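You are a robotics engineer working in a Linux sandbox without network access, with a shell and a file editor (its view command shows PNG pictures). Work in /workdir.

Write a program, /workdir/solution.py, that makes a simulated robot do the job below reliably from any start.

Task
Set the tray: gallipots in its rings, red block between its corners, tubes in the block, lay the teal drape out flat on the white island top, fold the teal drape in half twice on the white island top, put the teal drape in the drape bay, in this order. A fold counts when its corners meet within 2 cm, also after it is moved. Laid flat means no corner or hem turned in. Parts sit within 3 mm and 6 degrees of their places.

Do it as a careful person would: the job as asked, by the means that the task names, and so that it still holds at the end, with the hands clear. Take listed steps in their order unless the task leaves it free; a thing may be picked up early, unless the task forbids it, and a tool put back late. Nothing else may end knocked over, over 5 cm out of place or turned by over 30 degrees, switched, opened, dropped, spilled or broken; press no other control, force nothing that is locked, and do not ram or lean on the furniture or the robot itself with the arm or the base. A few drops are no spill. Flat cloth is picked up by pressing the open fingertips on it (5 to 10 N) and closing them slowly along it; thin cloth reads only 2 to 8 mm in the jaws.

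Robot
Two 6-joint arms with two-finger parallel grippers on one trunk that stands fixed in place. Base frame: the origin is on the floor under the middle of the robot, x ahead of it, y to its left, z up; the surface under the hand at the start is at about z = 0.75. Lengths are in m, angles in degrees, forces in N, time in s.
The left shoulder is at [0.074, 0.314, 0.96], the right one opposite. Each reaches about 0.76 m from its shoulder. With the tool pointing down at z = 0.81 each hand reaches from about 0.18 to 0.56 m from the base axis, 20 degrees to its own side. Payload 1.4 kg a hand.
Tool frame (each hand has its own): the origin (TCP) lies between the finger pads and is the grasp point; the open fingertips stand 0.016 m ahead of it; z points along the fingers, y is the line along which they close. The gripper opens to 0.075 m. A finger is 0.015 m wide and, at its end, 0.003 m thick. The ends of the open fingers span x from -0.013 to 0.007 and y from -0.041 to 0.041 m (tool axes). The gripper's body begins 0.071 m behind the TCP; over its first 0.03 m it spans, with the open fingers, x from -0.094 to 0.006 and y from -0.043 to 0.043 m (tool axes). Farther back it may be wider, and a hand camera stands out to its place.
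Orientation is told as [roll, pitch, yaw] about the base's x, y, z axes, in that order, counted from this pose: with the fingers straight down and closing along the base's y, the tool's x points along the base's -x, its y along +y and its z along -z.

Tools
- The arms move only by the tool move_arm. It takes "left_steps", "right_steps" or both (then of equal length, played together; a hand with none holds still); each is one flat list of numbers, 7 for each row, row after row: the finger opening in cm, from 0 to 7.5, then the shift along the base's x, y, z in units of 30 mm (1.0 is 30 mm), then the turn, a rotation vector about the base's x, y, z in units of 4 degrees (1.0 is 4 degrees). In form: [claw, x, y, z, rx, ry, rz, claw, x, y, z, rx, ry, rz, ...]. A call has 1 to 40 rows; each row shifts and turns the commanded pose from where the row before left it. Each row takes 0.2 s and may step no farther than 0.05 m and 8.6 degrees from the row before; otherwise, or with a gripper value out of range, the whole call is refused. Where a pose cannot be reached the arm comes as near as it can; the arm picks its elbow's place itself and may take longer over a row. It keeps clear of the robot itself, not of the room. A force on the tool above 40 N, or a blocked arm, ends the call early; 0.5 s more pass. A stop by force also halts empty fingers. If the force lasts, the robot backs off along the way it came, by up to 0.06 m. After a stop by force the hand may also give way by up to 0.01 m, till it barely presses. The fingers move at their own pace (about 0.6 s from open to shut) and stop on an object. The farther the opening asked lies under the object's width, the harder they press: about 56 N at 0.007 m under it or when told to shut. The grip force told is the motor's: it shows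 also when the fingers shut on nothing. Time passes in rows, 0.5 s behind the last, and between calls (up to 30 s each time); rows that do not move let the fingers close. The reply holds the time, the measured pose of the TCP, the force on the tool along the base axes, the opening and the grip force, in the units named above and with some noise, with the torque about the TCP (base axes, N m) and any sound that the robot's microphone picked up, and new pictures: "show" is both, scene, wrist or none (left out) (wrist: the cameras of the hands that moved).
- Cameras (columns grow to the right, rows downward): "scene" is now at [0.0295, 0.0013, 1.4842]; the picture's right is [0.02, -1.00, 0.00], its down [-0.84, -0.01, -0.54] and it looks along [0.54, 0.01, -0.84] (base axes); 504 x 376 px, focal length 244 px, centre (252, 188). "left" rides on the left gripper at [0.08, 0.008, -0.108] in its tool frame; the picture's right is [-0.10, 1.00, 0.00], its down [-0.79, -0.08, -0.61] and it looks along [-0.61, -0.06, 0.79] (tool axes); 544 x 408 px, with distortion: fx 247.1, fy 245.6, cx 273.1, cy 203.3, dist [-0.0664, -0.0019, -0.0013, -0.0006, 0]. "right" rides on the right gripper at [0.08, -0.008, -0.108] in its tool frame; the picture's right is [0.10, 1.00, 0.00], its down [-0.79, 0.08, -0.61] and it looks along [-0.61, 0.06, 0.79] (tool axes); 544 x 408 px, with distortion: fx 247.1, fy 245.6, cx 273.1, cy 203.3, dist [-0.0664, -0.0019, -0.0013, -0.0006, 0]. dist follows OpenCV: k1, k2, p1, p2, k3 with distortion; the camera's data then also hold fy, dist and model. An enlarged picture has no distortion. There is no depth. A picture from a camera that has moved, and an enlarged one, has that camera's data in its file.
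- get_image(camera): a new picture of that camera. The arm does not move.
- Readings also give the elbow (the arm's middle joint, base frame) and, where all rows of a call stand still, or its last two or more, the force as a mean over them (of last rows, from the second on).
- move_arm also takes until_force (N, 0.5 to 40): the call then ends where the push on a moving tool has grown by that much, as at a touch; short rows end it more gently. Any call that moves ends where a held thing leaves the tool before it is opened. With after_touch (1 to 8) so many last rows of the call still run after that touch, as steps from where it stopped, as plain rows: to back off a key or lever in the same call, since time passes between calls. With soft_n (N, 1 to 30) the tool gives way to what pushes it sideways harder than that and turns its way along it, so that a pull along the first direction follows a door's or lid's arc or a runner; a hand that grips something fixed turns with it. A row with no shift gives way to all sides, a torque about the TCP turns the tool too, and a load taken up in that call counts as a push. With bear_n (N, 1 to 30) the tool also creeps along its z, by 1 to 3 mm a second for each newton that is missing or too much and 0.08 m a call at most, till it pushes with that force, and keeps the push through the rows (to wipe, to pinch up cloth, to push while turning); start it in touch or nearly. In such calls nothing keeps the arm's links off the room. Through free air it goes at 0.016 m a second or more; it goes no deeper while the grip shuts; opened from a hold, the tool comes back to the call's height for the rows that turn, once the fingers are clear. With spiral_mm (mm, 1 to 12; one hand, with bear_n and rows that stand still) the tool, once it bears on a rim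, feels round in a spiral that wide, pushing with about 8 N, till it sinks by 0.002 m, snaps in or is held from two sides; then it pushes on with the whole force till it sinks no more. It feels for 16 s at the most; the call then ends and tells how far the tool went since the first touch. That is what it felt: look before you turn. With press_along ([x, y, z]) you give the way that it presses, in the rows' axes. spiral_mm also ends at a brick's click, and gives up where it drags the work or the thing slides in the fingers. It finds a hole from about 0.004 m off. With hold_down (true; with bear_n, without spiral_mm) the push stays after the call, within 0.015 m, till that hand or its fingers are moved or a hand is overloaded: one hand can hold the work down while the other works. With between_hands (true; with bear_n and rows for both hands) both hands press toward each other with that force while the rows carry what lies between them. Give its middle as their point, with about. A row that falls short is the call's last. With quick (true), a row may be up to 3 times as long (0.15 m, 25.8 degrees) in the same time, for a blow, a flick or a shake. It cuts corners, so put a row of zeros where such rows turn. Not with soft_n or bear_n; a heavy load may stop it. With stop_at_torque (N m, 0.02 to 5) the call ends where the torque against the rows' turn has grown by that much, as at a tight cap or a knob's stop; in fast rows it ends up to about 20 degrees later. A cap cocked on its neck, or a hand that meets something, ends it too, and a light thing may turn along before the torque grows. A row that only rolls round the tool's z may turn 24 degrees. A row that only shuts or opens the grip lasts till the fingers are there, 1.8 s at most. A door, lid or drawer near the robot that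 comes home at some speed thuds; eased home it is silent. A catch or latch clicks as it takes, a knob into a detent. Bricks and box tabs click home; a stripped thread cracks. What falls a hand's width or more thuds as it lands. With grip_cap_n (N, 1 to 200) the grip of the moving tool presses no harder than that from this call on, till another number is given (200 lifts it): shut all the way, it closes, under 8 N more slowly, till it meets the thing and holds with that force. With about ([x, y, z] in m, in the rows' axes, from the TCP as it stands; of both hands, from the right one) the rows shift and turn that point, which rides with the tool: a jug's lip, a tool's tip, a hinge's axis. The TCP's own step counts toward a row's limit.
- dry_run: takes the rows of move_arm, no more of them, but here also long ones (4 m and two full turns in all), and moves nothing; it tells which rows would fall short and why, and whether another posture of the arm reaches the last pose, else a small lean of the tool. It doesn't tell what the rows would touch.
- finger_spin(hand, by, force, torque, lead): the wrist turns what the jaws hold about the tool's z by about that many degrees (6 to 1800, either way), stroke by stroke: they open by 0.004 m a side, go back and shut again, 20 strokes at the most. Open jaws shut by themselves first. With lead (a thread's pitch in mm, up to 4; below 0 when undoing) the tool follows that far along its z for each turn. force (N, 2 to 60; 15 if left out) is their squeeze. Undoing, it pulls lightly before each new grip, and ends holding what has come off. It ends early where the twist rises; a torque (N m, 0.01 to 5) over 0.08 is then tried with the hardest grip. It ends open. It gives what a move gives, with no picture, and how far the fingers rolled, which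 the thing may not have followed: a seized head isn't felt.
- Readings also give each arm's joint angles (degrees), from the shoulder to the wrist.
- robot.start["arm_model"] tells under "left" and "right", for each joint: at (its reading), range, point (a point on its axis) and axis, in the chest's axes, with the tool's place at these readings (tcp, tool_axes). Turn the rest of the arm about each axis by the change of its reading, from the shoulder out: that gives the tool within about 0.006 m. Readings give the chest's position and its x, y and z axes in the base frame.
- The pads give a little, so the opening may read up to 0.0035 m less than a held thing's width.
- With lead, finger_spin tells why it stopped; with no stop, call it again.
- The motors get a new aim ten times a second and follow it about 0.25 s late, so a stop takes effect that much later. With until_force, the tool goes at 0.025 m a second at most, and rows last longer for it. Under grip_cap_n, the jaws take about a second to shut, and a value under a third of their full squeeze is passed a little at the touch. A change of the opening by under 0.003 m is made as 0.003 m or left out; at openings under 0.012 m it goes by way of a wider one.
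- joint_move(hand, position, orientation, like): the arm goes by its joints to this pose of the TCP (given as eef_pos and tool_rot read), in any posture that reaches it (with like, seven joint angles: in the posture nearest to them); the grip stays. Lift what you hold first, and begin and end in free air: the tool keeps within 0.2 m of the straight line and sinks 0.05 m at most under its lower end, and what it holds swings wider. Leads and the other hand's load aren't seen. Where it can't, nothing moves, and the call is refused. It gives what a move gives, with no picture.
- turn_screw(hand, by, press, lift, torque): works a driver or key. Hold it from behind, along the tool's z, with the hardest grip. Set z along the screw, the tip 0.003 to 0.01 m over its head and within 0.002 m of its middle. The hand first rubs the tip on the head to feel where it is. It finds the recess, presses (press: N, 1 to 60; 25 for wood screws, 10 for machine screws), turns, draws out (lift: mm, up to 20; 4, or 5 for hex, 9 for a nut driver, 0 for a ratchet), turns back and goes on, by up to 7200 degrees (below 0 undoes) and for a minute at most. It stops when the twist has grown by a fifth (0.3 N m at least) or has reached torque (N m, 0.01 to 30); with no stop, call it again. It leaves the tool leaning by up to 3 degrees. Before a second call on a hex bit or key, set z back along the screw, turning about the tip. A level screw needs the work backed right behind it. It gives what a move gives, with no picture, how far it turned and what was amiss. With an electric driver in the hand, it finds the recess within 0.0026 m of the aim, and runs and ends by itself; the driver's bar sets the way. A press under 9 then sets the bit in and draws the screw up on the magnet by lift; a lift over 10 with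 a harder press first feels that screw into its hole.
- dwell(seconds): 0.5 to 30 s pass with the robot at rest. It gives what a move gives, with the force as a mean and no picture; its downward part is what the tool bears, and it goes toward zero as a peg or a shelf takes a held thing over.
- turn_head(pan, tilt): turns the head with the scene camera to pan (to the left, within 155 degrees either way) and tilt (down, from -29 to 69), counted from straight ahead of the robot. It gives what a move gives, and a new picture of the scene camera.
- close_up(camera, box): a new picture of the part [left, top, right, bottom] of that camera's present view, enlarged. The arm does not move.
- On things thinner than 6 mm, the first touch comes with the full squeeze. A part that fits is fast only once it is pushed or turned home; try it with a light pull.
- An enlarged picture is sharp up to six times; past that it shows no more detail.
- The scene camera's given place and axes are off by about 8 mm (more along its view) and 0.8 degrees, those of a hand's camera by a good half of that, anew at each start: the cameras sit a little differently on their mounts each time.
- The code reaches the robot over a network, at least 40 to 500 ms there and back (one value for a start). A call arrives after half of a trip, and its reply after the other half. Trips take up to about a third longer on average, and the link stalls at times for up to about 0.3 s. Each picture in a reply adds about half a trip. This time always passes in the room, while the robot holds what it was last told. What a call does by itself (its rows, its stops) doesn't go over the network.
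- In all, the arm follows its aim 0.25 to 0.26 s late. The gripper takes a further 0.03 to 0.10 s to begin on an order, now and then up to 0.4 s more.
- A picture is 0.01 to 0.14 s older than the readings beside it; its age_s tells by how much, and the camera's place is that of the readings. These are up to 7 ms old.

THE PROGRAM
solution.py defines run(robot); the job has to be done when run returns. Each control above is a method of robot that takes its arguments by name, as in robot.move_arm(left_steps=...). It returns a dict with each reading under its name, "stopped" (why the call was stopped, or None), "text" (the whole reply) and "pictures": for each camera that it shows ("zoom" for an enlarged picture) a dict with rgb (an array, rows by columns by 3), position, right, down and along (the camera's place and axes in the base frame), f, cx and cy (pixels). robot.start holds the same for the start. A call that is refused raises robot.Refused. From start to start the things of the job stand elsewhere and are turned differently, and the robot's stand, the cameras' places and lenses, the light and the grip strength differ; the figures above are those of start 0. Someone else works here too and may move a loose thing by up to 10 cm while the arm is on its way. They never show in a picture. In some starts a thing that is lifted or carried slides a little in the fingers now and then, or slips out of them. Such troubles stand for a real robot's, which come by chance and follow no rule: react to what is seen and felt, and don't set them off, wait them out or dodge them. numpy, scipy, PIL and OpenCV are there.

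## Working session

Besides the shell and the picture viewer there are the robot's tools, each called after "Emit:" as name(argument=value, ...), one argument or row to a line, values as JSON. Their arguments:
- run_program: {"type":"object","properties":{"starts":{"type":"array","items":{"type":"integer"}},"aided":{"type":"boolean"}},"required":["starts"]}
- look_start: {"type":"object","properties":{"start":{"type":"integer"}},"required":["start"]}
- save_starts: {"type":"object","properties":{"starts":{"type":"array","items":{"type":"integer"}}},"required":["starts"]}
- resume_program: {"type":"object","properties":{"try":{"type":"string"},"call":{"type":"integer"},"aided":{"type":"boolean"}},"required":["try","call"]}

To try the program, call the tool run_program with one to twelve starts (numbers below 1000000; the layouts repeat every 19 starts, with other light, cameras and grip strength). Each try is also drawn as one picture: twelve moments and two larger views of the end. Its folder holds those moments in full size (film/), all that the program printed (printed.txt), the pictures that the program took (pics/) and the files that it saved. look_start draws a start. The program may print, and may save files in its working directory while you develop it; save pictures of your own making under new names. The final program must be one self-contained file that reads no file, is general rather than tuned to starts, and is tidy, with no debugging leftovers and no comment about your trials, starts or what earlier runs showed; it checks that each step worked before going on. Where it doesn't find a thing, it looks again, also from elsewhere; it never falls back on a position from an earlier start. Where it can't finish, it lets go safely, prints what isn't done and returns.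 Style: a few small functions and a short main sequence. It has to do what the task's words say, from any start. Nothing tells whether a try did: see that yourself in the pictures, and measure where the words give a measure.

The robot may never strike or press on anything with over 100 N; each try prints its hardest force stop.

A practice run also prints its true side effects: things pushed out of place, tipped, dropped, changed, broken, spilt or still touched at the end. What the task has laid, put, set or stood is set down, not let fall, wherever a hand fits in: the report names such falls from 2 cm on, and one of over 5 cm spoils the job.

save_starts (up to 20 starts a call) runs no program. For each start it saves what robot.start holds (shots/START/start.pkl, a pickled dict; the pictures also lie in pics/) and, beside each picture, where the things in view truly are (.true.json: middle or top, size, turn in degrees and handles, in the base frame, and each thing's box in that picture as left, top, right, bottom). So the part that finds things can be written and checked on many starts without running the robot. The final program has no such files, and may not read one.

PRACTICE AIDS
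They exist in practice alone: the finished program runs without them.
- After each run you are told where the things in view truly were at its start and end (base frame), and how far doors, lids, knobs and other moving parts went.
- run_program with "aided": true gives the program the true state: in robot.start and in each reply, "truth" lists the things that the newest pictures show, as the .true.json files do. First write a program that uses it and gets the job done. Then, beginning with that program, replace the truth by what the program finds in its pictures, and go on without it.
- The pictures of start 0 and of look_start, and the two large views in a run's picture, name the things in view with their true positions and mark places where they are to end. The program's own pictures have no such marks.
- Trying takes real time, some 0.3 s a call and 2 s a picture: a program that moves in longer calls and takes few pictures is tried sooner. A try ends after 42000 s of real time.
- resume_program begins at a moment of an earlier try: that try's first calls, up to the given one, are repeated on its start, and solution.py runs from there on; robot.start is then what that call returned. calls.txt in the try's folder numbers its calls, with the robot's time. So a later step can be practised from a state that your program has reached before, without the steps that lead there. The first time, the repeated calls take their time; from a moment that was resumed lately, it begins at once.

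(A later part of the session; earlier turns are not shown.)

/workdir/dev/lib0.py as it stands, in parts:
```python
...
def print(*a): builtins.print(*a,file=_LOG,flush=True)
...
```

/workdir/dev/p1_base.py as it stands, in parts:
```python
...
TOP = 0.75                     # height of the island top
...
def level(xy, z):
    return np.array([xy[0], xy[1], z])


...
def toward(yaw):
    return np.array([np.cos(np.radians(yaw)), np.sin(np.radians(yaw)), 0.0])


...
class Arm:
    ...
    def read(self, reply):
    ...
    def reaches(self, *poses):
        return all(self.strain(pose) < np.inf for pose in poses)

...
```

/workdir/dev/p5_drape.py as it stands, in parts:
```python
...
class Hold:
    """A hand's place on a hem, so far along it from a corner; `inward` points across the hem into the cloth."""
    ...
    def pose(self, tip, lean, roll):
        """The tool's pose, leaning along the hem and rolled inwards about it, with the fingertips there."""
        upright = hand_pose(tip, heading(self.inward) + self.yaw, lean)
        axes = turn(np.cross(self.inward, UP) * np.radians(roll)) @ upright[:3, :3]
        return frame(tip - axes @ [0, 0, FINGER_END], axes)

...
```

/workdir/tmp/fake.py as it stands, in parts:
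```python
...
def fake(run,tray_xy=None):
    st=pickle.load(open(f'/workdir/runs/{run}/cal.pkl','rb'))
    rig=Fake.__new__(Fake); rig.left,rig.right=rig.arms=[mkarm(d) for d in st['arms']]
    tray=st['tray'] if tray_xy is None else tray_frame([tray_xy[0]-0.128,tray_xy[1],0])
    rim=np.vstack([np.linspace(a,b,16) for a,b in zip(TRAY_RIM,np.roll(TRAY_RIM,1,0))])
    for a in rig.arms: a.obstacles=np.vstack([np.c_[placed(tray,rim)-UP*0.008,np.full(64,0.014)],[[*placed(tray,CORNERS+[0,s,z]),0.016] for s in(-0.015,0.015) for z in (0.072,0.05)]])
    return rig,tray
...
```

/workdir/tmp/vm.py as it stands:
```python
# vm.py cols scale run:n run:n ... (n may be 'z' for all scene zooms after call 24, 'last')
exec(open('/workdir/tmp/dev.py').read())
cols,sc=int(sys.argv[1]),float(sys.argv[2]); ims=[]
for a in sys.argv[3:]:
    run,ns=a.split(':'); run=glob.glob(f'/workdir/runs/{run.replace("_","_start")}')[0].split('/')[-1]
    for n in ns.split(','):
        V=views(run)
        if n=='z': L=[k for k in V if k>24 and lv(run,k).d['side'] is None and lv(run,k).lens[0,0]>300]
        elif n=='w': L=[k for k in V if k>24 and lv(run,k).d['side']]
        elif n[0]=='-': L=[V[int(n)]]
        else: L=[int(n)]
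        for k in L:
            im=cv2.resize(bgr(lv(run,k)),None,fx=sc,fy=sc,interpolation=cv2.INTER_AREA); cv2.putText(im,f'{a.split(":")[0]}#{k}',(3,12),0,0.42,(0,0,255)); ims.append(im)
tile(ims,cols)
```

```bash
cd /workdir
cat dev/p1_base.py
```

```text
"""Sets the transfer tray, then spreads the teal drape, folds it twice and lays it in its bay."""
import cv2
import numpy as np
from scipy.optimize import least_squares
from scipy.spatial.transform import Rotation

TOP = 0.75                     # height of the island top
FLOOR = TOP + 0.004            # height of the tray's floor
UP = np.array([0.0, 0.0, 1.0])
FINGERS_DOWN = np.diag([-1.0, 1.0, -1.0])
OPEN = 0.075


class Failed(Exception):
    """A step did not work, and trying again has not helped."""


class Slipped(Failed):
    """A thing has left its place or the fingers; the step can begin again."""


# ---------------------------------------------------------------- geometry

def turn(vector):
    return cv2.Rodrigues(np.asarray(vector, float))[0]


def turn_between(a, b):
    return Rotation.from_matrix(b[:3, :3] @ a[:3, :3].T).as_rotvec()


def frame(origin, axes=np.eye(3)):
    pose = np.eye(4)
    pose[:3, :3], pose[:3, 3] = axes, origin
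    return pose


def shifted(pose, shift, spin=(0, 0, 0)):
    """The pose moved, and turned about its own origin, in base axes."""
    return frame(pose[:3, 3] + shift, turn(spin) @ pose[:3, :3])


def gap(a, b):
    return np.r_[b[:3, 3] - a[:3, 3], turn_between(a, b)]


def placed(pose, points):
    return np.asarray(points, float) @ pose[:3, :3].T + pose[:3, 3]


def level(xy, z):
    return np.array([xy[0], xy[1], z])


def unit(vector):
    return vector / np.linalg.norm(vector, axis=-1, keepdims=True)


def heading(vector):
    return np.degrees(np.arctan2(vector[1], vector[0]))


def toward(yaw):
    return np.array([np.cos(np.radians(yaw)), np.sin(np.radians(yaw)), 0.0])


def wrapped(angle, period=360):
    return (angle + period / 2) % period - period / 2


def hand_pose(point, yaw, lean=0.0):
    """Tool pose with a level closing line, the fingers leaning towards yaw."""
    return frame(point, turn(UP * np.radians(yaw)) @ turn([0, -np.radians(lean), 0]) @ FINGERS_DOWN)


class View:
    """A picture with its camera: `told` is the camera's pose as read, `pose` the corrected one."""

    def __init__(self, picture, correct, cast):
        axes = np.stack([picture["right"], picture["down"], picture["along"]], axis=1)
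        self.told = frame(picture["position"], Rotation.from_matrix(axes).as_matrix())
        self.correct = correct
        self.refresh()
        self.lens = np.array([[picture["f"], 0, picture["cx"] - 0.5],
                              [0, picture.get("fy", picture["f"]), picture["cy"] - 0.5], [0, 0, 1]])
        self.dist = np.array(picture.get("dist", np.zeros(5)), float)
        self.rgb = (picture["rgb"] / cast).astype(np.float32)
        self.size = np.array(self.rgb.shape[1::-1])

    def refresh(self):
        self.pose = self.correct(self.told)

    @property
    def origin(self):
        return self.pose[:3, 3]

    def project(self, points):
        local = placed(np.linalg.inv(self.pose), points)
        flat = local[..., :2] / np.maximum(local[..., 2:], 1e-3)
        x, y = np.moveaxis(np.clip(flat, -1.6, 1.6), -1, 0)
        k1, k2, p1, p2, k3 = self.dist
        r2 = x * x + y * y
        k = 1 + r2 * (k1 + r2 * (k2 + r2 * k3))
        bent = [x * k + 2 * p1 * x * y + p2 * (r2 + 2 * x * x), y * k + 2 * p2 * x * y + p1 * (r2 + 2 * y * y)]
        return np.stack(bent, axis=-1) * self.lens.diagonal()[:2] + self.lens[:2, 2]

    def local_rays(self, pixels):
        pixels = np.asarray(pixels, float).reshape(-1, 1, 2)
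        if not len(pixels):
            return np.zeros((0, 3))
        flat = cv2.undistortPointsIter(pixels, self.lens, self.dist, None, None, (3, 20, 1e-6))[:, 0]
        return np.c_[flat, np.ones(len(flat))]

    def rays(self, pixels):
        return self.local_rays(pixels) @ self.pose[:3, :3].T

    def on_level(self, pixels, z):
        return meet_level(self.origin, self.rays(pixels), z)

    def shows(self, pixels, margin=3):
        return np.all((pixels > margin) & (pixels < self.size - 1 - margin), axis=-1)

    def sample(self, image, points):
        return sample(image, self.project(points))


def meet_level(origin, rays, z):
    return origin + rays * ((z - origin[2]) / np.minimum(rays[:, 2], -1e-6))[:, None]


def sample(image, pixels):
    """Image values at fractional pixels, which come as rows by columns by 2."""
    pixels = pixels.astype(np.float32)
    return cv2.remap(image, pixels[..., 0], pixels[..., 1], cv2.INTER_LINEAR, borderMode=cv2.BORDER_REPLICATE)


def colour_cast(rgb):
    """A camera's colour cast, judged from the lighter ones of the pixels that are nearly grey."""
    some = rgb[::4, ::4].reshape(-1, 3).astype(float)
    some = some[(some.max(1) < 250) & (some.min(1) > 0.55 * some.max(1)) & (some.min(1) > 50)]
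    if len(some) < 200:
        return np.ones(3)
    some = some[some[:, 0] >= np.median(some[:, 0])]
    return np.median(some / some.mean(1, keepdims=True), axis=0)


# ---------------------------------------------------------------- arms

JOINTS = [0, 1, 3, 4, 5, 6]                                    # the third reading is no joint
FRICTION = np.radians([0.2, 0.55, 0.45, 0.45, 0.4, 0.35])      # how far a moving joint trails its aim
STIFFNESS = np.array([80.0, 80, 80, 20, 10, 10])               # N m / rad
SAG = 0.00015                                                  # m / N by which the arm bends unread
ELBOW_BENT = np.radians(27)
STAND = np.array([0.176, 0.44, 0.858])                          # the arms keep out of this box round the robot
HAND_BALLS = np.array([[0.08, 0, -0.108, 0.026], [0.03, 0, -0.14, 0.015],          # camera and its rod
                       [-0.044, 0.018, -0.112, 0.046], [-0.044, -0.018, -0.112, 0.046],
                       [-0.01, 0.042, -0.09, 0.018], [-0.01, -0.042, -0.09, 0.018], [-0.03, 0, -0.06, 0.035]])
LINK_RADII = (0.06, 0.045, 0.04, 0.04)
NO_BALLS = np.zeros((0, 4))


class Arm:
    """Kinematics of one arm, with the errors of its joint readings and of its camera's mount."""

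    def __init__(self, side, start):
        model, chest = start["arm_model"][side], np.array(start["chest position"])
        self.side = side
        self.zero = np.radians(model["at"])[JOINTS]
        self.limits = np.radians(model["range"])[JOINTS] + np.radians([4, -4])
        self.limits[2, 0] = ELBOW_BENT
        self.points = np.array(model["point"])[JOINTS] + chest
        self.axes = unit(np.array(model["axis"])[JOINTS])
        self.tool = frame(model["tcp"] + chest, Rotation.from_matrix(np.transpose(model["tool_axes"])).as_matrix())
        self.offsets, self.mount = np.zeros(6), np.zeros(6)
        self.lead = np.array([-FRICTION, FRICTION])   # aim minus angle, turning down and up
        self.way = np.zeros(6)
        self.obstacles = NO_BALLS
        self.read(start)
        self.aim, self.opening = self.angles, OPEN

    def read(self, reply):
        axes = Rotation.from_euler("xyz", reply[self.side + "_tool_rot"], degrees=True).as_matrix()
        told = frame(reply[self.side + "_eef_pos"], axes @ FINGERS_DOWN)
        self.angles = np.radians(reply[self.side + "_joint angles"])[JOINTS]
        pose, jacobian = self.forward(self.angles)
        weight = np.array([1, 1, 1, 0.1, 0.1, 0.1])
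        self.angles = self.angles + damped_solve(jacobian * weight[:, None], gap(pose, told) * weight, 0.05)
        self.told = told
        self.width = reply[self.side + "_width"]
        self.force = np.array(reply[self.side + "_contact_force"])

    def chain(self, angles):
        """The joints' points and axes, and the tool's pose, at these joint angles."""
        chain, points, axes = np.eye(4), [], []
        for point, axis, angle in zip(self.points, self.axes, angles - self.zero):
            points.append(placed(chain, point))
            axes.append(chain[:3, :3] @ axis)
            spin = turn(axis * angle)
            chain = chain @ frame(point - spin @ point, spin)
        return np.array(points), np.array(axes), chain @ self.tool

    def forward(self, angles):
        """Tool pose and Jacobian at these joint angles."""
        points, axes, pose = self.chain(angles)
        return pose, np.vstack([np.cross(axes, pose[:3, 3] - points).T, axes.T])

    def hull(self, angles):
        """Balls, as x, y, z and radius, that cover the hand and then the arm."""
        points, _, pose = self.chain(angles)
        links = [np.c_[np.linspace(a, b, 7), np.full(7, radius)]
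                 for a, b, radius in zip(points[1:], points[2:], LINK_RADII)]
        return np.vstack([np.c_[placed(pose, HAND_BALLS[:, :3]), HAND_BALLS[:, 3]], *links])

    def solve(self, pose, angles=None):
        """Joint readings that put the tool at this true pose, and whether they reach it."""
        if angles is None:
            swing = np.radians(self.bearing(pose[:3, 3])) * self.axes[0, 2]
            angles = np.r_[swing, np.radians([25, 95, 50, 90, 0])]
        weight, miss = np.array([1, 1, 1, 0.2, 0.2, 0.2]), 0
        for _ in range(30):
            now, jacobian = self.forward(angles + self.offsets)
            error = gap(now, pose) * weight
            if np.linalg.norm(error) < 5e-5 or abs(miss - np.linalg.norm(error)) < 0.01 * miss:
                break
            miss = np.linalg.norm(error)
            step = damped_solve(jacobian * weight[:, None], error, 0.01)
            angles = np.clip(angles + step * min(1, 0.4 / np.abs(step).max()), *self.limits.T)
        return angles, np.linalg.norm(error) < 1e-3

    def strain(self, pose, other=NO_BALLS, force=0):
        """How awkward a pose is: infinite where it is out of reach or the hand has no room."""
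        angles, found = self.solve(pose)
        if not found or np.any(np.abs(angles[:, None] - self.limits) < 0.05) or self.room(angles, force) < 0:
            return np.inf
        crowding = max(0, 0.045 - ball_gap(self.hull(angles + self.offsets), other))
        return max(0, 50 - np.degrees(angles[2])) + 3000 * crowding

    def reaches(self, *poses):
        return all(self.strain(pose) < np.inf for pose in poses)

    def room(self, angles, force=0):
        """The hand's distance from the robot's stand, from the island and from what stands on it."""
        aim = angles + self.yielding(angles, -UP * force) if force else angles
        told, true = self.hull(aim)[:len(HAND_BALLS)], self.hull(angles + self.offsets)
        stand = (np.abs(told[:, :3]) - told[:, 3:] - STAND).max(1).min()
        return min(stand, (true[:, 2] - true[:, 3]).min() - TOP - 0.006, ball_gap(true, self.obstacles))

    def yielding(self, angles, push):
        """How far the joints' aims have to lie beyond their angles for the tool to push so."""
        return self.forward(angles)[1][:3].T @ push / STIFFNESS

    def bearing(self, point):
        return heading(point - self.points[0])

    def true_tool(self, angles, told, offsets):
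        return self.forward(angles + offsets)[0] @ np.linalg.inv(self.forward(angles)[0]) @ told

    @property
    def pose(self):
        return self.true_tool(self.angles, self.told, self.offsets)

    @property
    def point(self):
        return self.pose[:3, 3]

    def correct_by(self, shift):
        """Takes it that the tool truly lies shifted by so much from where it was thought to be."""
        self.offsets = self.offsets + damped_solve(self.forward(self.angles)[1], np.r_[shift, 0, 0, 0], 0.02)

    def camera_correction(self):
        """A function from the camera's told pose to its true one, for the present posture."""
        angles, told = self.angles, self.told

        def correct(camera, errors=None):
            errors = np.r_[self.offsets, self.mount] if errors is None else errors
            on_tool = shifted(np.linalg.inv(told) @ camera, errors[6:9], errors[9:])
            return self.true_tool(angles, told, errors[:6]) @ on_tool
        return correct

    def aims(self, poses, push):
        """Joint aims that follow the poses, leading friction and pushing with the given force."""
        angles, aims = self.angles, []
        for pose in poses:
            before, angles = angles, self.solve(pose, angles)[0]
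            if np.linalg.norm(self.forward(angles + self.offsets)[0][:3, 3] - pose[:3, 3]) > 0.01:
                raise Failed(f"a place is out of the {self.side} arm's reach")
            self.way = np.clip(self.way + (angles - before) / np.radians(0.06), -1, 1)
            lead = (self.lead[0] * (1 - self.way) + self.lead[1] * (1 + self.way)) / 2
            aims.append(angles + lead + self.yielding(angles, push))
        self.goal = angles
        return aims

    def learn_lead(self):
        self.aim = self.angles + np.clip(self.aim - self.angles, -0.035, 0.035)
        short = np.clip(self.goal - self.angles, -0.01, 0.01) * 0.6
        self.lead += np.outer([1, 0], short * (self.way < -0.5)) + np.outer([0, 1], short * (self.way > 0.5))
        self.lead = np.clip(self.lead, np.array([-3 * FRICTION, -FRICTION]), np.array([FRICTION, 3 * FRICTION]))

    def row(self, aim, opening):
        step = gap(self.forward(self.aim)[0], self.forward(aim)[0])
        self.aim = aim
        return [opening * 100, *(step[:3] / 0.03), *(np.degrees(step[3:]) / 4)]


def ball_gap(some, others):
    gaps = np.linalg.norm(some[:, None, :3] - others[:, :3], axis=2) - some[:, 3:] - others[:, 3]
    return gaps.min(initial=1.0)


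def damped_solve(matrix, wanted, damping):
    return matrix.T @ np.linalg.solve(matrix @ matrix.T + damping ** 2 * np.eye(len(wanted)), wanted)


def steps_needed(a, b, shift, degrees):
    step = gap(a, b)
    return max(1, int(np.ceil(max(np.linalg.norm(step[:3]) / shift, np.degrees(np.linalg.norm(step[3:])) / degrees))))


class Rig:
    """The robot: moves its arms along true poses and takes pictures with corrected cameras."""

    def __init__(self, robot):
        self.robot = robot
        self.left, self.right = self.arms = [Arm(side, robot.start) for side in ("left", "right")]
        self.head_errors = np.zeros(6)
        self.casts = {camera: colour_cast(picture["rgb"]) for camera, picture in robot.start["pictures"].items()}
        self.scene = self.view(robot.start["pictures"]["scene"])
        self.eyes = {arm: (self.view(robot.start["pictures"][arm.side], arm), arm.pose) for arm in self.arms}

    def other(self, arm):
        return self.right if arm is self.left else self.left

    def hull_beside(self, arm):
        other = self.other(arm)
        return other.hull(other.angles + other.offsets)

    def view(self, picture, arm=None):
        if arm:
            return View(picture, arm.camera_correction(), self.casts[arm.side])
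        return View(picture, self.correct_head, self.casts["scene"])

    def correct_head(self, camera, errors=None):
        errors = self.head_errors if errors is None else errors
        return camera @ frame(errors[:3], turn(errors[3:]))

    def call(self, tool, **arguments):
        reply = getattr(self.robot, tool)(**arguments)
        for arm in self.arms:
            if arm.side + "_eef_pos" in reply:
                arm.read(reply)
        return reply

    def look(self, arm=None):
        """A whole picture from this arm's camera, or from the head's."""
        camera = arm.side if arm else "scene"
        view = self.view(self.call("get_image", camera=camera)["pictures"][camera], arm)
        if not arm:
            self.scene = view
        return view

    def zoom(self, points, arm=None):
        """A picture from this arm's camera, or from the head's, enlarged to hold these points."""
        whole = self.scene
        if arm:
            whole, hand = self.eyes[arm]
            points = placed(hand @ np.linalg.inv(arm.pose), points)
        pixels, size = whole.project(points), whole.size
        half = size / 2 * np.clip((np.ptp(pixels, axis=0) / size).max(), 1 / 6, 1)
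        middle = np.clip((pixels.min(0) + pixels.max(0)) / 2, half, size - half)
        box = [int(round(edge)) for edge in (*(middle - half), *(middle + half))]
        return self.view(self.call("close_up", camera=arm.side if arm else "scene", box=box)["pictures"]["zoom"], arm)

    def play(self, aims, openings=None, **options):
        """Sends the arms through joint aims; returns why they were stopped, or None."""
        if self.clearance(aims) < 0.008:
            raise Failed("the arms would get in each other's way")
        rows, longest = {arm: [] for arm in aims}, (0.14, 24) if options.get("quick") else (0.047, 8)
        for index in range(len(next(iter(aims.values())))):
            ends = {arm: (arm.aim, aims[arm][index]) for arm in aims}
            parts = max(steps_needed(arm.forward(a)[0], arm.forward(b)[0], *longest) for arm, (a, b) in ends.items())
            for arm, (a, b) in ends.items():
                opening = openings[arm][index] if openings else arm.opening
                rows[arm] += [arm.row(a + (b - a) * (part + 1) / parts, opening) for part in range(parts)]
                arm.opening = opening
        for first in range(0, len(next(iter(rows.values()))), 40):
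            steps = {arm.side + "_steps": np.ravel(rows[arm][first:first + 40]).tolist() for arm in aims}
            reply = self.call("move_arm", **steps, **options)
            halted = [arm for arm in aims if reply["stopped"] or f"{arm.side} hand out of reach" in reply["text"]]
            for arm in halted:
                arm.aim, arm.way = arm.angles, np.zeros(6)
            if halted:
                return reply["stopped"] or "out of reach"
        return None

    def clearance(self, aims):
        """How near the arms come to each other on their way through these joint aims."""
        count = len(next(iter(aims.values())))
        hulls = [[arm.hull(angles + arm.offsets) for angles in aims.get(arm, [arm.angles] * count)] for arm in self.arms]
        return min(map(ball_gap, *hulls))

    def move(self, paths, speed=0.18, push=(0, 0, 0), learn=True, **options):
        """Takes each arm in straight lines through its poses, all in step."""
        last, poses = {arm: arm.pose for arm in paths}, {arm: [] for arm in paths}
        for index in range(len(next(iter(paths.values())))):
            count = max(steps_needed(last[arm], paths[arm][index], speed * 0.2, 7.5) for arm in paths)
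            for arm in paths:
                step = gap(last[arm], paths[arm][index])
                poses[arm] += [shifted(last[arm], step[:3] * part, step[3:] * part)
                               for part in np.arange(1, count + 1) / count]
                last[arm] = paths[arm][index]
        stopped = self.play({arm: arm.aims(poses[arm], np.array(push)) for arm in paths}, **options)
        if learn and not stopped and not np.any(push):
            for arm in paths:
                arm.learn_lead()
        return stopped

    def travel(self, goals, **options):
        """Swings each arm through the free air to its pose, round its own base and evenly in height."""
        if not all(arm.solve(pose)[1] for arm, pose in goals.items()):
            raise Failed("a place is out of reach")
        ends = {arm: (arm.angles, arm.solve(pose)[0]) for arm, pose in goals.items()}
        count = max(max(steps_needed(arm.pose, goals[arm], 0.033, 5.5), int(np.abs(b - a).max() / 0.11))
                    for arm, (a, b) in ends.items())
        paths = {arm: [arm.forward(angles + arm.offsets)[0] for angles in np.linspace(a, b, count + 1)[1:]]
                 for arm, (a, b) in ends.items()}
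        for arm, path in paths.items():
            for pose, z in zip(path, np.linspace(arm.point[2], path[-1][2, 3], count + 1)[1:]):
                pose[2, 3] = z
        return self.move(paths, speed=0.23, **options)

    def settle(self, poses, within=0.001, tries=4):
        """Repeats a move until friction leaves the tools no farther off than that."""
        for _ in range(tries):
            off = {arm: [pose] for arm, pose in poses.items() if np.linalg.norm(pose[:3, 3] - arm.point) > within}
            if not off or self.move(off):
                break

    def press(self, arm, pose, force):
        """Presses on a surface that is expected at this pose; returns how much lower it was felt."""
        self.move({arm: [shifted(pose, UP * 0.012)]}, speed=0.1)
        stages = [(0.009, 0), (0.006, 0), (0.003, 0), (0, 0), (0, 1 / 3), (0, 2 / 3), (0, 1)]
        self.play({arm: [arm.aims([shifted(pose, UP * z)], -UP * force * part)[0] for z, part in stages]})
        lower = pose[2, 3] - arm.point[2] - force * SAG
        arm.correct_by(UP * lower)
        return lower

    def grip(self, arms, opening, steps=1, **options):
        openings = {arm: np.linspace(arm.opening, opening, steps + 1)[1:] for arm in arms}
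        return self.play({arm: [arm.aim] * steps for arm in arms}, openings, **options)
```

```bash
cd /workdir && cat dev/p4_drape_sight.py tmp/t6.py r.sh; sed -n 1,200p dev/dbg.py | cut -c1-220
```

```text
# ---------------------------------------------------------------- seeing the drape

CLOTH = TOP + 0.002                # height of the drape's hems
DRAPE = np.array([0.412, 0.353])    # its length and width


def teal_mask(view):
    """The drape's pixels, with those that its sheen makes pale."""
    red, green, blue = colours(view)
    hue, strength = (blue < 1.12 * green) & (blue > red), (green - red - 4) / (green + red + 1)
    _, labels = cv2.connectedComponents((hue & (strength > 0.075)).astype(np.uint8))
    sure = np.bincount(labels[hue & (strength > 0.22)], minlength=labels.max() + 1)
    return (sure > np.maximum(20, 0.02 * np.bincount(labels.ravel())))[labels] & (labels > 0)


def teal_outline(view, z=CLOTH):
    """Points along the drape's outline, where it shows against something light."""
    mask = teal_mask(view)
    if mask.sum() < 100:
        return np.zeros((0, 3))
    pixels = outline(view, mask, view.rgb[..., 0])
    lightest = cv2.dilate(colours(view)[0], np.ones((17, 17)))[tuple(np.round(pixels).astype(int).T[::-1])]
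    return view.on_level(pixels[lightest > 1.3 * np.median(view.rgb[..., 0][mask]) + 15], z)


def flat_points(points):
    return np.asarray(points, np.float32)[:, :2].copy()


def survey_drape(rig):
    """The drape's outline in an enlarged picture from the head."""
    for view in head_views(rig):
        patches = [view.on_level(pixels_of(blob), CLOTH) for blob in blobs(teal_mask(view), 300)]
        patch = next((patch for patch in patches if np.linalg.norm(patch.mean(0)[:2]) < 0.85), None)
        if patch is not None and view.shows(view.project(patch)).all():
            hull = cv2.convexHull(flat_points(patch))
            points = teal_outline(rig.zoom(np.vstack([patch + [0.03, 0.03, 0], patch - [0.03, 0.03, 0]])))
            points = points[[cv2.pointPolygonTest(hull, point, True) > -0.015 for point in flat_points(points)]]
            if len(points) > 100:
                return points
    raise Failed("the drape was not found")


def near_hem(points):
    """The left and right ends of the widest side that faces the robot and is about straight."""
    hull = cv2.approxPolyDP(cv2.convexHull(flat_points(points)), 0.005, True)[:, 0]
    hull = np.c_[hull, np.full(len(hull), CLOTH)]
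    sides = [(a, b) for a in hull for b in hull
             if a[1] > b[1] and ((a - hull) @ np.cross(unit(a - b), UP)).max() < 0.022]
    return max(sides, key=lambda side: side[0][1] - side[1][1])


def four_corners(points):
    """The corners of an outline: near left, near right, far right and far left."""
    yaw = wrapped(cv2.minAreaRect(flat_points(points))[2], 90)
    return np.array([points[(points @ toward(yaw + angle)).argmax()] for angle in (135, 225, 315, 45)])


def side_lengths(corners):
    return np.linalg.norm(corners - np.roll(corners, -1, axis=0), axis=1)


def sight_corner(points, guess, along, inward, doubt):
    """The corner of an outline, near the guess, from which its sides run these two ways; or None."""
    near = points[np.linalg.norm((points - guess)[:, :2], axis=1) < doubt + 0.015]
    if not len(near):
        return None
    tip = corner = near[(near @ (along + inward)).argmin()]
    for way, across in ((along, inward), (inward, along)):
        run, aside = (points - tip) @ way, (points - tip) @ across
        aside = aside[(np.abs(run - 0.02) < 0.011) & (np.abs(aside + 0.4 * run) < run)]
        if len(aside) < 3:
            return None
        corner = corner + across * np.median(aside)
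    return corner if apart(corner, guess) < doubt else None


def sight_hem(points, guess, inward):
    """The point of an outline that lies straight in or out from the guess; or None."""
    depth, aside = (points - guess) @ inward, (points - guess) @ np.cross(UP, inward)
    depth = depth[(np.abs(aside) < 0.025) & (np.abs(depth) < 0.03)]
    return guess + inward * np.median(depth) if len(depth) >= 6 else None


def has_size(points, sides, play):
    """Whether an outline is a rectangle with these sides, ahead and across, so that nothing is turned in or out."""
    corners = four_corners(points)
    polygon = flat_points(corners)
    astray = np.percentile([abs(cv2.pointPolygonTest(polygon, point, True)) for point in flat_points(points)], 99)
    log('NOTE size', ((side_lengths(corners) - np.tile(sides[::-1], 2)) * 1000).round(), round(astray * 1000))
    return max(*np.abs(side_lengths(corners) - np.tile(sides[::-1], 2)), astray) < play


def blunt_corners(points):
    """Tells for each corner whether its tip is turned in."""
    corners = four_corners(points)
    return [np.ptp(points[(points - corner) @ way < 0.006] @ np.cross(UP, way)) > 0.0185
            for corner, way in zip(corners, unit(corners.mean(0) - corners))]
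exec(open('/workdir/tmp/fake.py').read())
Fake.call=lambda s,*a,**k: None
Fake.zoom=lambda s,*a,**k: V()
def corners(rig=None): pass
exec([l for l in open('/workdir/dev/d0.py') if l.startswith('P=')][0]); FOUR=0; FREE=[0]
def pairs(*a): pass
_N=[0]
def note_release(rig,ends): print('release',[h.arm.pose[:3,2].round(2) for h in ends],end='')
def note_free(*a): pass
def stage_note(*a): pass
import os; P.update(eval(os.environ.get("PP","{}")))
_sc=sight_corner
def sight_corner(p,g,a,i,d): return g if sys._getframe(1).f_code.co_name in('fold','free_corners') else _sc(p,g,a,i,d)
def attempt(name,f,*a):
    t=time.time()
    try: f(*a); print('  ',name,'ok %.1fs'%(time.time()-t))
    except Failed as e:
        import traceback; print('  ',name,'FAILED',e,[fr.name for fr in traceback.extract_tb(e.__traceback__)][1:])
def log(*a):
    if 'gather' in a[0]: print(a[1],a[4],end=' ')
for run,xy in (('036_start14',(.428,.08)),('036_start5',(.478,.13)),('036_start17',(.428,.23)),('036_start5',(.478,.23))):
    print('\n',run,xy); y0=xy[1]-.13
    nr=max(.24,xy[0]-.203)
    for name,f,c in (('spread',spread,rect(.3,y0-.09,.21,.353)),('fold1',fold_once,rect(max(.262,xy[0]-.202),y0-.037,.41,.353)),('press',lambda r,t:(flatten_corner(r),press_crease(r)),rect(nr,y0-.037,.2,.353)),('turn',turn_strip,rect(nr,y0-.037,.205,.353)),('fold2',fold_again,rect(.313,y0-.063,.353,.205)),
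        ('press2',lambda r,t:press_crease(r),rect(nr,y0-.063,.17,.205)),('stow',stow,rect(xy[0]+.045,y0-.07,.177,.205))):
        if sys.argv[1:] and name not in sys.argv[1:]: continue
        rig,tray=fake(run,xy); CL[0]=c; attempt(name,f,rig,tray)
#!/bin/bash
# resume build: r.sh 065_2:fold1,065_0:flat files...
cd /workdir; python3 - "$1" <<'PY'
import sys,base64,pickle,re
L=[]
for item in sys.argv[1].split(','):
    r,d=item.split(':'); r=r.replace('_','_start')
    st=pickle.load(open(f'runs/{r}/{d}.pkl','rb')); st['name']=d
    st['time']=float(re.search(rf"^{st['n']} ([0-9.]+)",open(f'runs/{r}/calls.txt').read(),re.M).group(1))
    L.append(base64.b64encode(pickle.dumps(st))); print(r,d,'call',st['n'],st['time'])
open('tmp/state.py','w').write(f'STATE={L!r}\n')
PY
shift; ./b.sh tmp/state.py "$@"

# ---- development only
import builtins, pickle, time
np.set_printoptions(precision=4,suppress=True,linewidth=200)
_LOG=open("log.txt","w")
def log(*a): builtins.print(*a,file=_LOG,flush=True)
TRUTH={}
_call=Rig.call
_N=[0]
_T=[time.process_time()]
def call(self,tool,**kw):
    cpu=time.process_time()-_T[0]
    r=_call(self,tool,**kw); _N[0]+=1; _T[0]=time.process_time()
    if r.get('truth'):
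        names={t['name'] for t in r['truth']}
        for n in names: TRUTH[n]=[t for t in r['truth'] if t['name']==n]
    s=f"#{_N[0]} {tool} t={r.get('time')}"+(f" cpu={cpu:.1f}" if cpu>1 else '')
    for a in self.arms:
        if a.side+'_steps' in kw:
            e=''
            if hasattr(a,'goal'): e='err '+str(((a.forward(a.angles)[0]-a.forward(a.goal)[0])[:3,3]*1000).round(1))+str(np.degrees(a.angles-a.goal).round(1))
            s+=f" | {a.side[0]} n={len(kw[a.side+'_steps'])//7} at {a.point} {e} F{a.force} w={a.width} g={r[a.side+'_grasp_force']}"
    s+=' '+str({k:v for k,v in kw.items() if not k.endswith('_steps')} or '')
    extra=[l for l in r['text'].split('\n') if not l.startswith(('time','left_','right_','chest','head','left joints','right joints')) and 'times; it has' not in l]
    log(s,*extra)
    return r
Rig.call=call
_view=Rig.view
VIEWS=[]
def view(self,picture,arm=None):
    v=_view(self,picture,arm); v.n=_N[0]
    pickle.dump(dict(n=_N[0],picture={k:x for k,x in picture.items()},pose=v.pose,side=arm and arm.side,tool=arm.pose if arm else None,width=arm.width if arm else None,arms=[a.pose for a in self.arms],state=[{k:x for k,x
    return v
Rig.view=view
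def dump(rig,name,**extra):
    pickle.dump(dict(arms=[{k:v for k,v in a.__dict__.items()} for a in rig.arms],head=rig.head_errors,casts=rig.casts,eyes=[(rig.eyes[a][0].pose,rig.eyes[a][0].lens,rig.eyes[a][0].dist,rig.eyes[a][0].size,rig.eyes[a][1]
    log('DUMP',name,'at call',_N[0])
def drape_truth(rig):
    t=TRUTH.get('teal drape')
    if t: log('DRAPE',{k:v for k,v in t[0].items() if k not in('name','corners')}); return np.array(t[0]['own_corners'])

def restore(robot):
    import base64
    sts=[pickle.loads(base64.b64decode(x)) for x in STATE]
    st=min(sts,key=lambda st:sum(np.abs(np.radians(robot.start[d['side']+'_joint angles'])[JOINTS]-d['angles']).sum() for d in st['arms'])+abs(st['time']-robot.start['time'])*(0.01 if st['time'] else 0))
    rig=Rig.__new__(Rig); rig.robot=robot; rig.arms=[]
    for d in st['arms']:
        a=Arm.__new__(Arm); a.obstacles=np.zeros((0,4)); a.__dict__.update(d); rig.arms.append(a)
    rig.left,rig.right=rig.arms; rig.head_errors=st['head']; _N[0]=st['n']
    rig.casts=st.get('casts') or {c:np.ones(3) for c in('scene','left','right')}
    rig.eyes={}
    for a,e in zip(rig.arms,st.get('eyes',[None,None])):
        if e is None: rig.eyes[a]=(rig.look(a),a.pose); continue
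        v=View.__new__(View); v.pose,v.lens,v.dist,v.size=e[:4]; rig.eyes[a]=(v,e[4])
    rig.look()
    return rig,st
def corners(rig=None):
    if rig: rig.look()
    t=TRUTH['teal drape'][0]; c=np.array(t['own_corners'])
    log('DRAPE',(c[:,:3]*1000).round().astype(int).tolist(),{k:v for k,v in t.items() if k not in('name','corners','own_corners','box','centre','size')})
    return c
def snap(rig,pts=None):
    c=corners(rig) if pts is None else pts
    m=np.array(TRUTH['teal drape'][0]['centre']); pts=np.vstack([c,m])
    return rig.zoom(np.vstack([pts+[0.06,0.06,0],pts-[0.06,0.06,0]]))

_clear=Rig.clearance
def clearance(self,aims):
    c=_clear(self,aims)
    if c<0.03: log('NOTE clearance',round(c,3))
    return c
Rig.clearance=clearance
```

```bash
cd /workdir && cat tmp/fake.py | cut -c1-250; cat > tmp/g1.py <<'EOF'
exec(open('/workdir/tmp/fake.py').read())
rig,tray=fake('036_start14',(.428,.18))
def maxroll(arm,p,head,yaw):
    h=Hold(arm,p,toward(head+90),0,toward(head),yaw); best=None
    for roll in (35,40,45,50,55,60,65):
        ok=[l for l in (0,12,-12,24,-24) if arm.reaches(h.pose(level(p,TOP+0.018),l,roll))]
        if ok: best=f'{roll}/{ok[0]}'
    return best
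for head in (0,15,30,45):
  for yaw in (90,-90):
    print('head',head,'yaw',yaw)
    for y in (-0.1,-0.2,-0.3,-0.4):
        print('  y',y,[maxroll(rig.right,np.array([x,y,TOP]),head,yaw) for x in (.33,.36,.39,.42,.45)])
EOF
python3 tmp/g1.py
```

```text
# kinematics-only harness: exec() it, then rig,tray=fake('036_start14'); CL[0]= corner list
exec(open('/workdir/tmp/dev.py').read())
import time
def log(*a):
    if VERB[0]: print(*a)
VERB=[False]; CL=[None]; STAT={}
def probe(*a): pass
def dump(*a,**k): pass
class V:
    def refresh(s): pass
def outline_of(c): return np.vstack([np.linspace(a,b,200) for a,b in zip(c,np.roll(c,-1,0))])
def teal_outline(view,z=CLOTH): return outline_of(np.array([level(p,CLOTH) for p in CL[0]]))
def survey_drape(rig): return teal_outline(None)
class Fake(Rig):
    def look(s,arm=None): return V()
    def play(s,aims,openings=None,**o):
        c=s.clearance(aims); fn=sys._getframe(1); names=[]
        while fn: names.append(fn.f_code.co_name); fn=fn.f_back
        names='<'.join(n for n in names[:5] if n not in('move','<module>'))
        if c<0.03: print('   clearance %.3f'%c,names)
        for a,L in aims.items():
            pushing=np.abs(L[-1]-a.goal).max()>0.015 if hasattr(a,'goal') else False
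            for q in L:
                h=a.hull(q)[:len(HAND_BALLS)]; st=(np.abs(h[:,:3])-h[:,3:]-[.17,.44,.852]).max(1).min()
                t=a.hull(q+a.offsets); ob=ball_gap(t,a.obstacles)
                if st<0 or (ob<-0.002 and not pushing): print('   %s stand %.3f obstacle %.3f'%(a.side,st,ob),names); break
            j3=np.degrees(min(q[2] for q in L))
            if j3<38: print('   %s J3 %.0f'%(a.side,j3),names)
            a.aim=L[-1]; a.angles=a.goal.copy(); a.told=a.forward(a.angles)[0]
            if openings: a.opening=openings[a][-1]
            a.width=max(a.opening,0.002)
def fake(run,tray_xy=None):
    st=pickle.load(open(f'/workdir/runs/{run}/cal.pkl','rb'))
    rig=Fake.__new__(Fake); rig.left,rig.right=rig.arms=[mkarm(d) for d in st['arms']]
    tray=st['tray'] if tray_xy is None else tray_frame([tray_xy[0]-0.128,tray_xy[1],0])
    rim=np.vstack([np.linspace(a,b,16) for a,b in zip(TRAY_RIM,np.roll(TRAY_RIM,1,0))])
    for a in rig.arms: a.obstacles=np.vstack([np.c_[placed(tray,rim)-UP*0.008,np.full(64,0.014)],[[*placed(tray,CORNERS+[0,s,z]),0.016] for s in(-0.015,0.015) for z in (0.072,0.05)]])
    return rig,tray
def rect(x,y,lx,ly,yaw=0): return [np.array([x,y,0])+toward(yaw)*a+toward(yaw-90)*b for a,b in((0,0),(0,ly),(lx,ly),(lx,0))]
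head 0 yaw 90
  y -0.1 ['60/-12', '65/0', '65/0', '65/0', '65/0']
  y -0.2 ['60/-12', '60/0', '60/0', '60/0', '65/0']
  y -0.3 ['55/-24', '55/-12', '55/-12', '60/-12', '60/0']
  y -0.4 ['40/-24', '50/-24', '50/0', '60/12', '60/0']
head 0 yaw -90
  y -0.1 ['45/-24', '55/-12', '60/0', '65/0', '65/0']
  y -0.2 ['40/-24', '50/12', '55/12', '60/12', '60/0']
  y -0.3 ['55/-24', '55/-12', '55/-12', '60/-12', '60/0']
  y -0.4 ['60/-12', '60/0', '60/0', '60/0', '65/0']
head 15 yaw 90
  y -0.1 ['55/-24', '60/0', '65/0', '65/0', '65/0']
  y -0.2 ['55/-24', '55/-12', '60/-12', '60/-12', '60/0']
  y -0.3 ['40/-24', '50/-24', '55/12', '60/12', '60/12']
  y -0.4 [None, '35/-24', '45/-24', '50/-24', '55/-12']
head 15 yaw -90
  y -0.1 ['50/0', '60/12', '60/12', '60/0', '65/12']
  y -0.2 ['55/-24', '55/-12', '55/0', '60/-12', '60/0']
  y -0.3 ['55/-12', '60/-12', '60/0', '60/0', '65/0']
  y -0.4 ['60/0', '65/0', '65/0', '65/0', '65/0']
head 30 yaw 90
  y -0.1 ['50/12', '60/-12', '60/-12', '60/0', '60/0']
  y -0.2 ['40/-12', '55/-24', '55/12', '60/12', '60/0']
  y -0.3 [None, '35/-24', '45/-24', '50/-24', '55/-12']
  y -0.4 [None, None, None, None, None]
head 30 yaw -90
  y -0.1 ['55/-12', '55/0', '60/-12', '60/0', '65/0']
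  y -0.2 ['60/-12', '60/-12', '60/0', '60/0', '65/0']
  y -0.3 ['55/0', '65/0', '65/0', '65/0', '65/0']
  y -0.4 ['55/12', '65/0', '65/0', '65/0', '65/0']
head 45 yaw 90
  y -0.1 ['55/12', '55/0', '60/12', '65/12', '65/12']
  y -0.2 [None, '45/-24', '50/-12', '55/-12', '55/-24']
  y -0.3 [None, None, None, None, None]
  y -0.4 [None, None, None, None, None]
head 45 yaw -90
  y -0.1 ['60/-12', '60/0', '60/0', '65/0', '65/0']
  y -0.2 ['60/-12', '65/0', '65/0', '65/0', '65/0']
  y -0.3 ['60/-12', '65/0', '65/0', '65/0', '65/0']
  y -0.4 ['60/-12', '65/0', '65/0', '65/0', '65/0']
```

```bash
cd /workdir && for s in 0 10 13 2 4; do grep -n "DUMP turned" runs/081_start$s/log.txt; done; python3 tmp/vm.py 4 0.8 081_0:145,148,153 081_10:139,142,149 081_13:148,151 081_2:151,154 081_4:141,144 2>&1 | tail -1; ls runs/081_start10/view_1[345]*
```

```text
191:DUMP turned at call 145
184:DUMP turned at call 139
192:DUMP turned at call 148
195:DUMP turned at call 151
186:DUMP turned at call 141
FileNotFoundError: [Errno 2] No such file or directory: '/workdir/runs/081_start0/view_148.pkl'
runs/081_start10/view_138.pkl
runs/081_start10/view_139.pkl
runs/081_start10/view_140.pkl
runs/081_start10/view_141.pkl
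runs/081_start10/view_143.pkl
runs/081_start10/view_148.pkl
runs/081_start10/view_149.pkl
runs/081_start10/view_151.pkl
runs/081_start10/view_157.pkl
runs/081_start10/view_158.pkl
```

```bash
cd /workdir && python3 tmp/vm.py 3 0.9 081_10:139,143,151 081_13:148 081_2:151 081_4:141 2>&1 | tail -1
```

```text
(no output)
```

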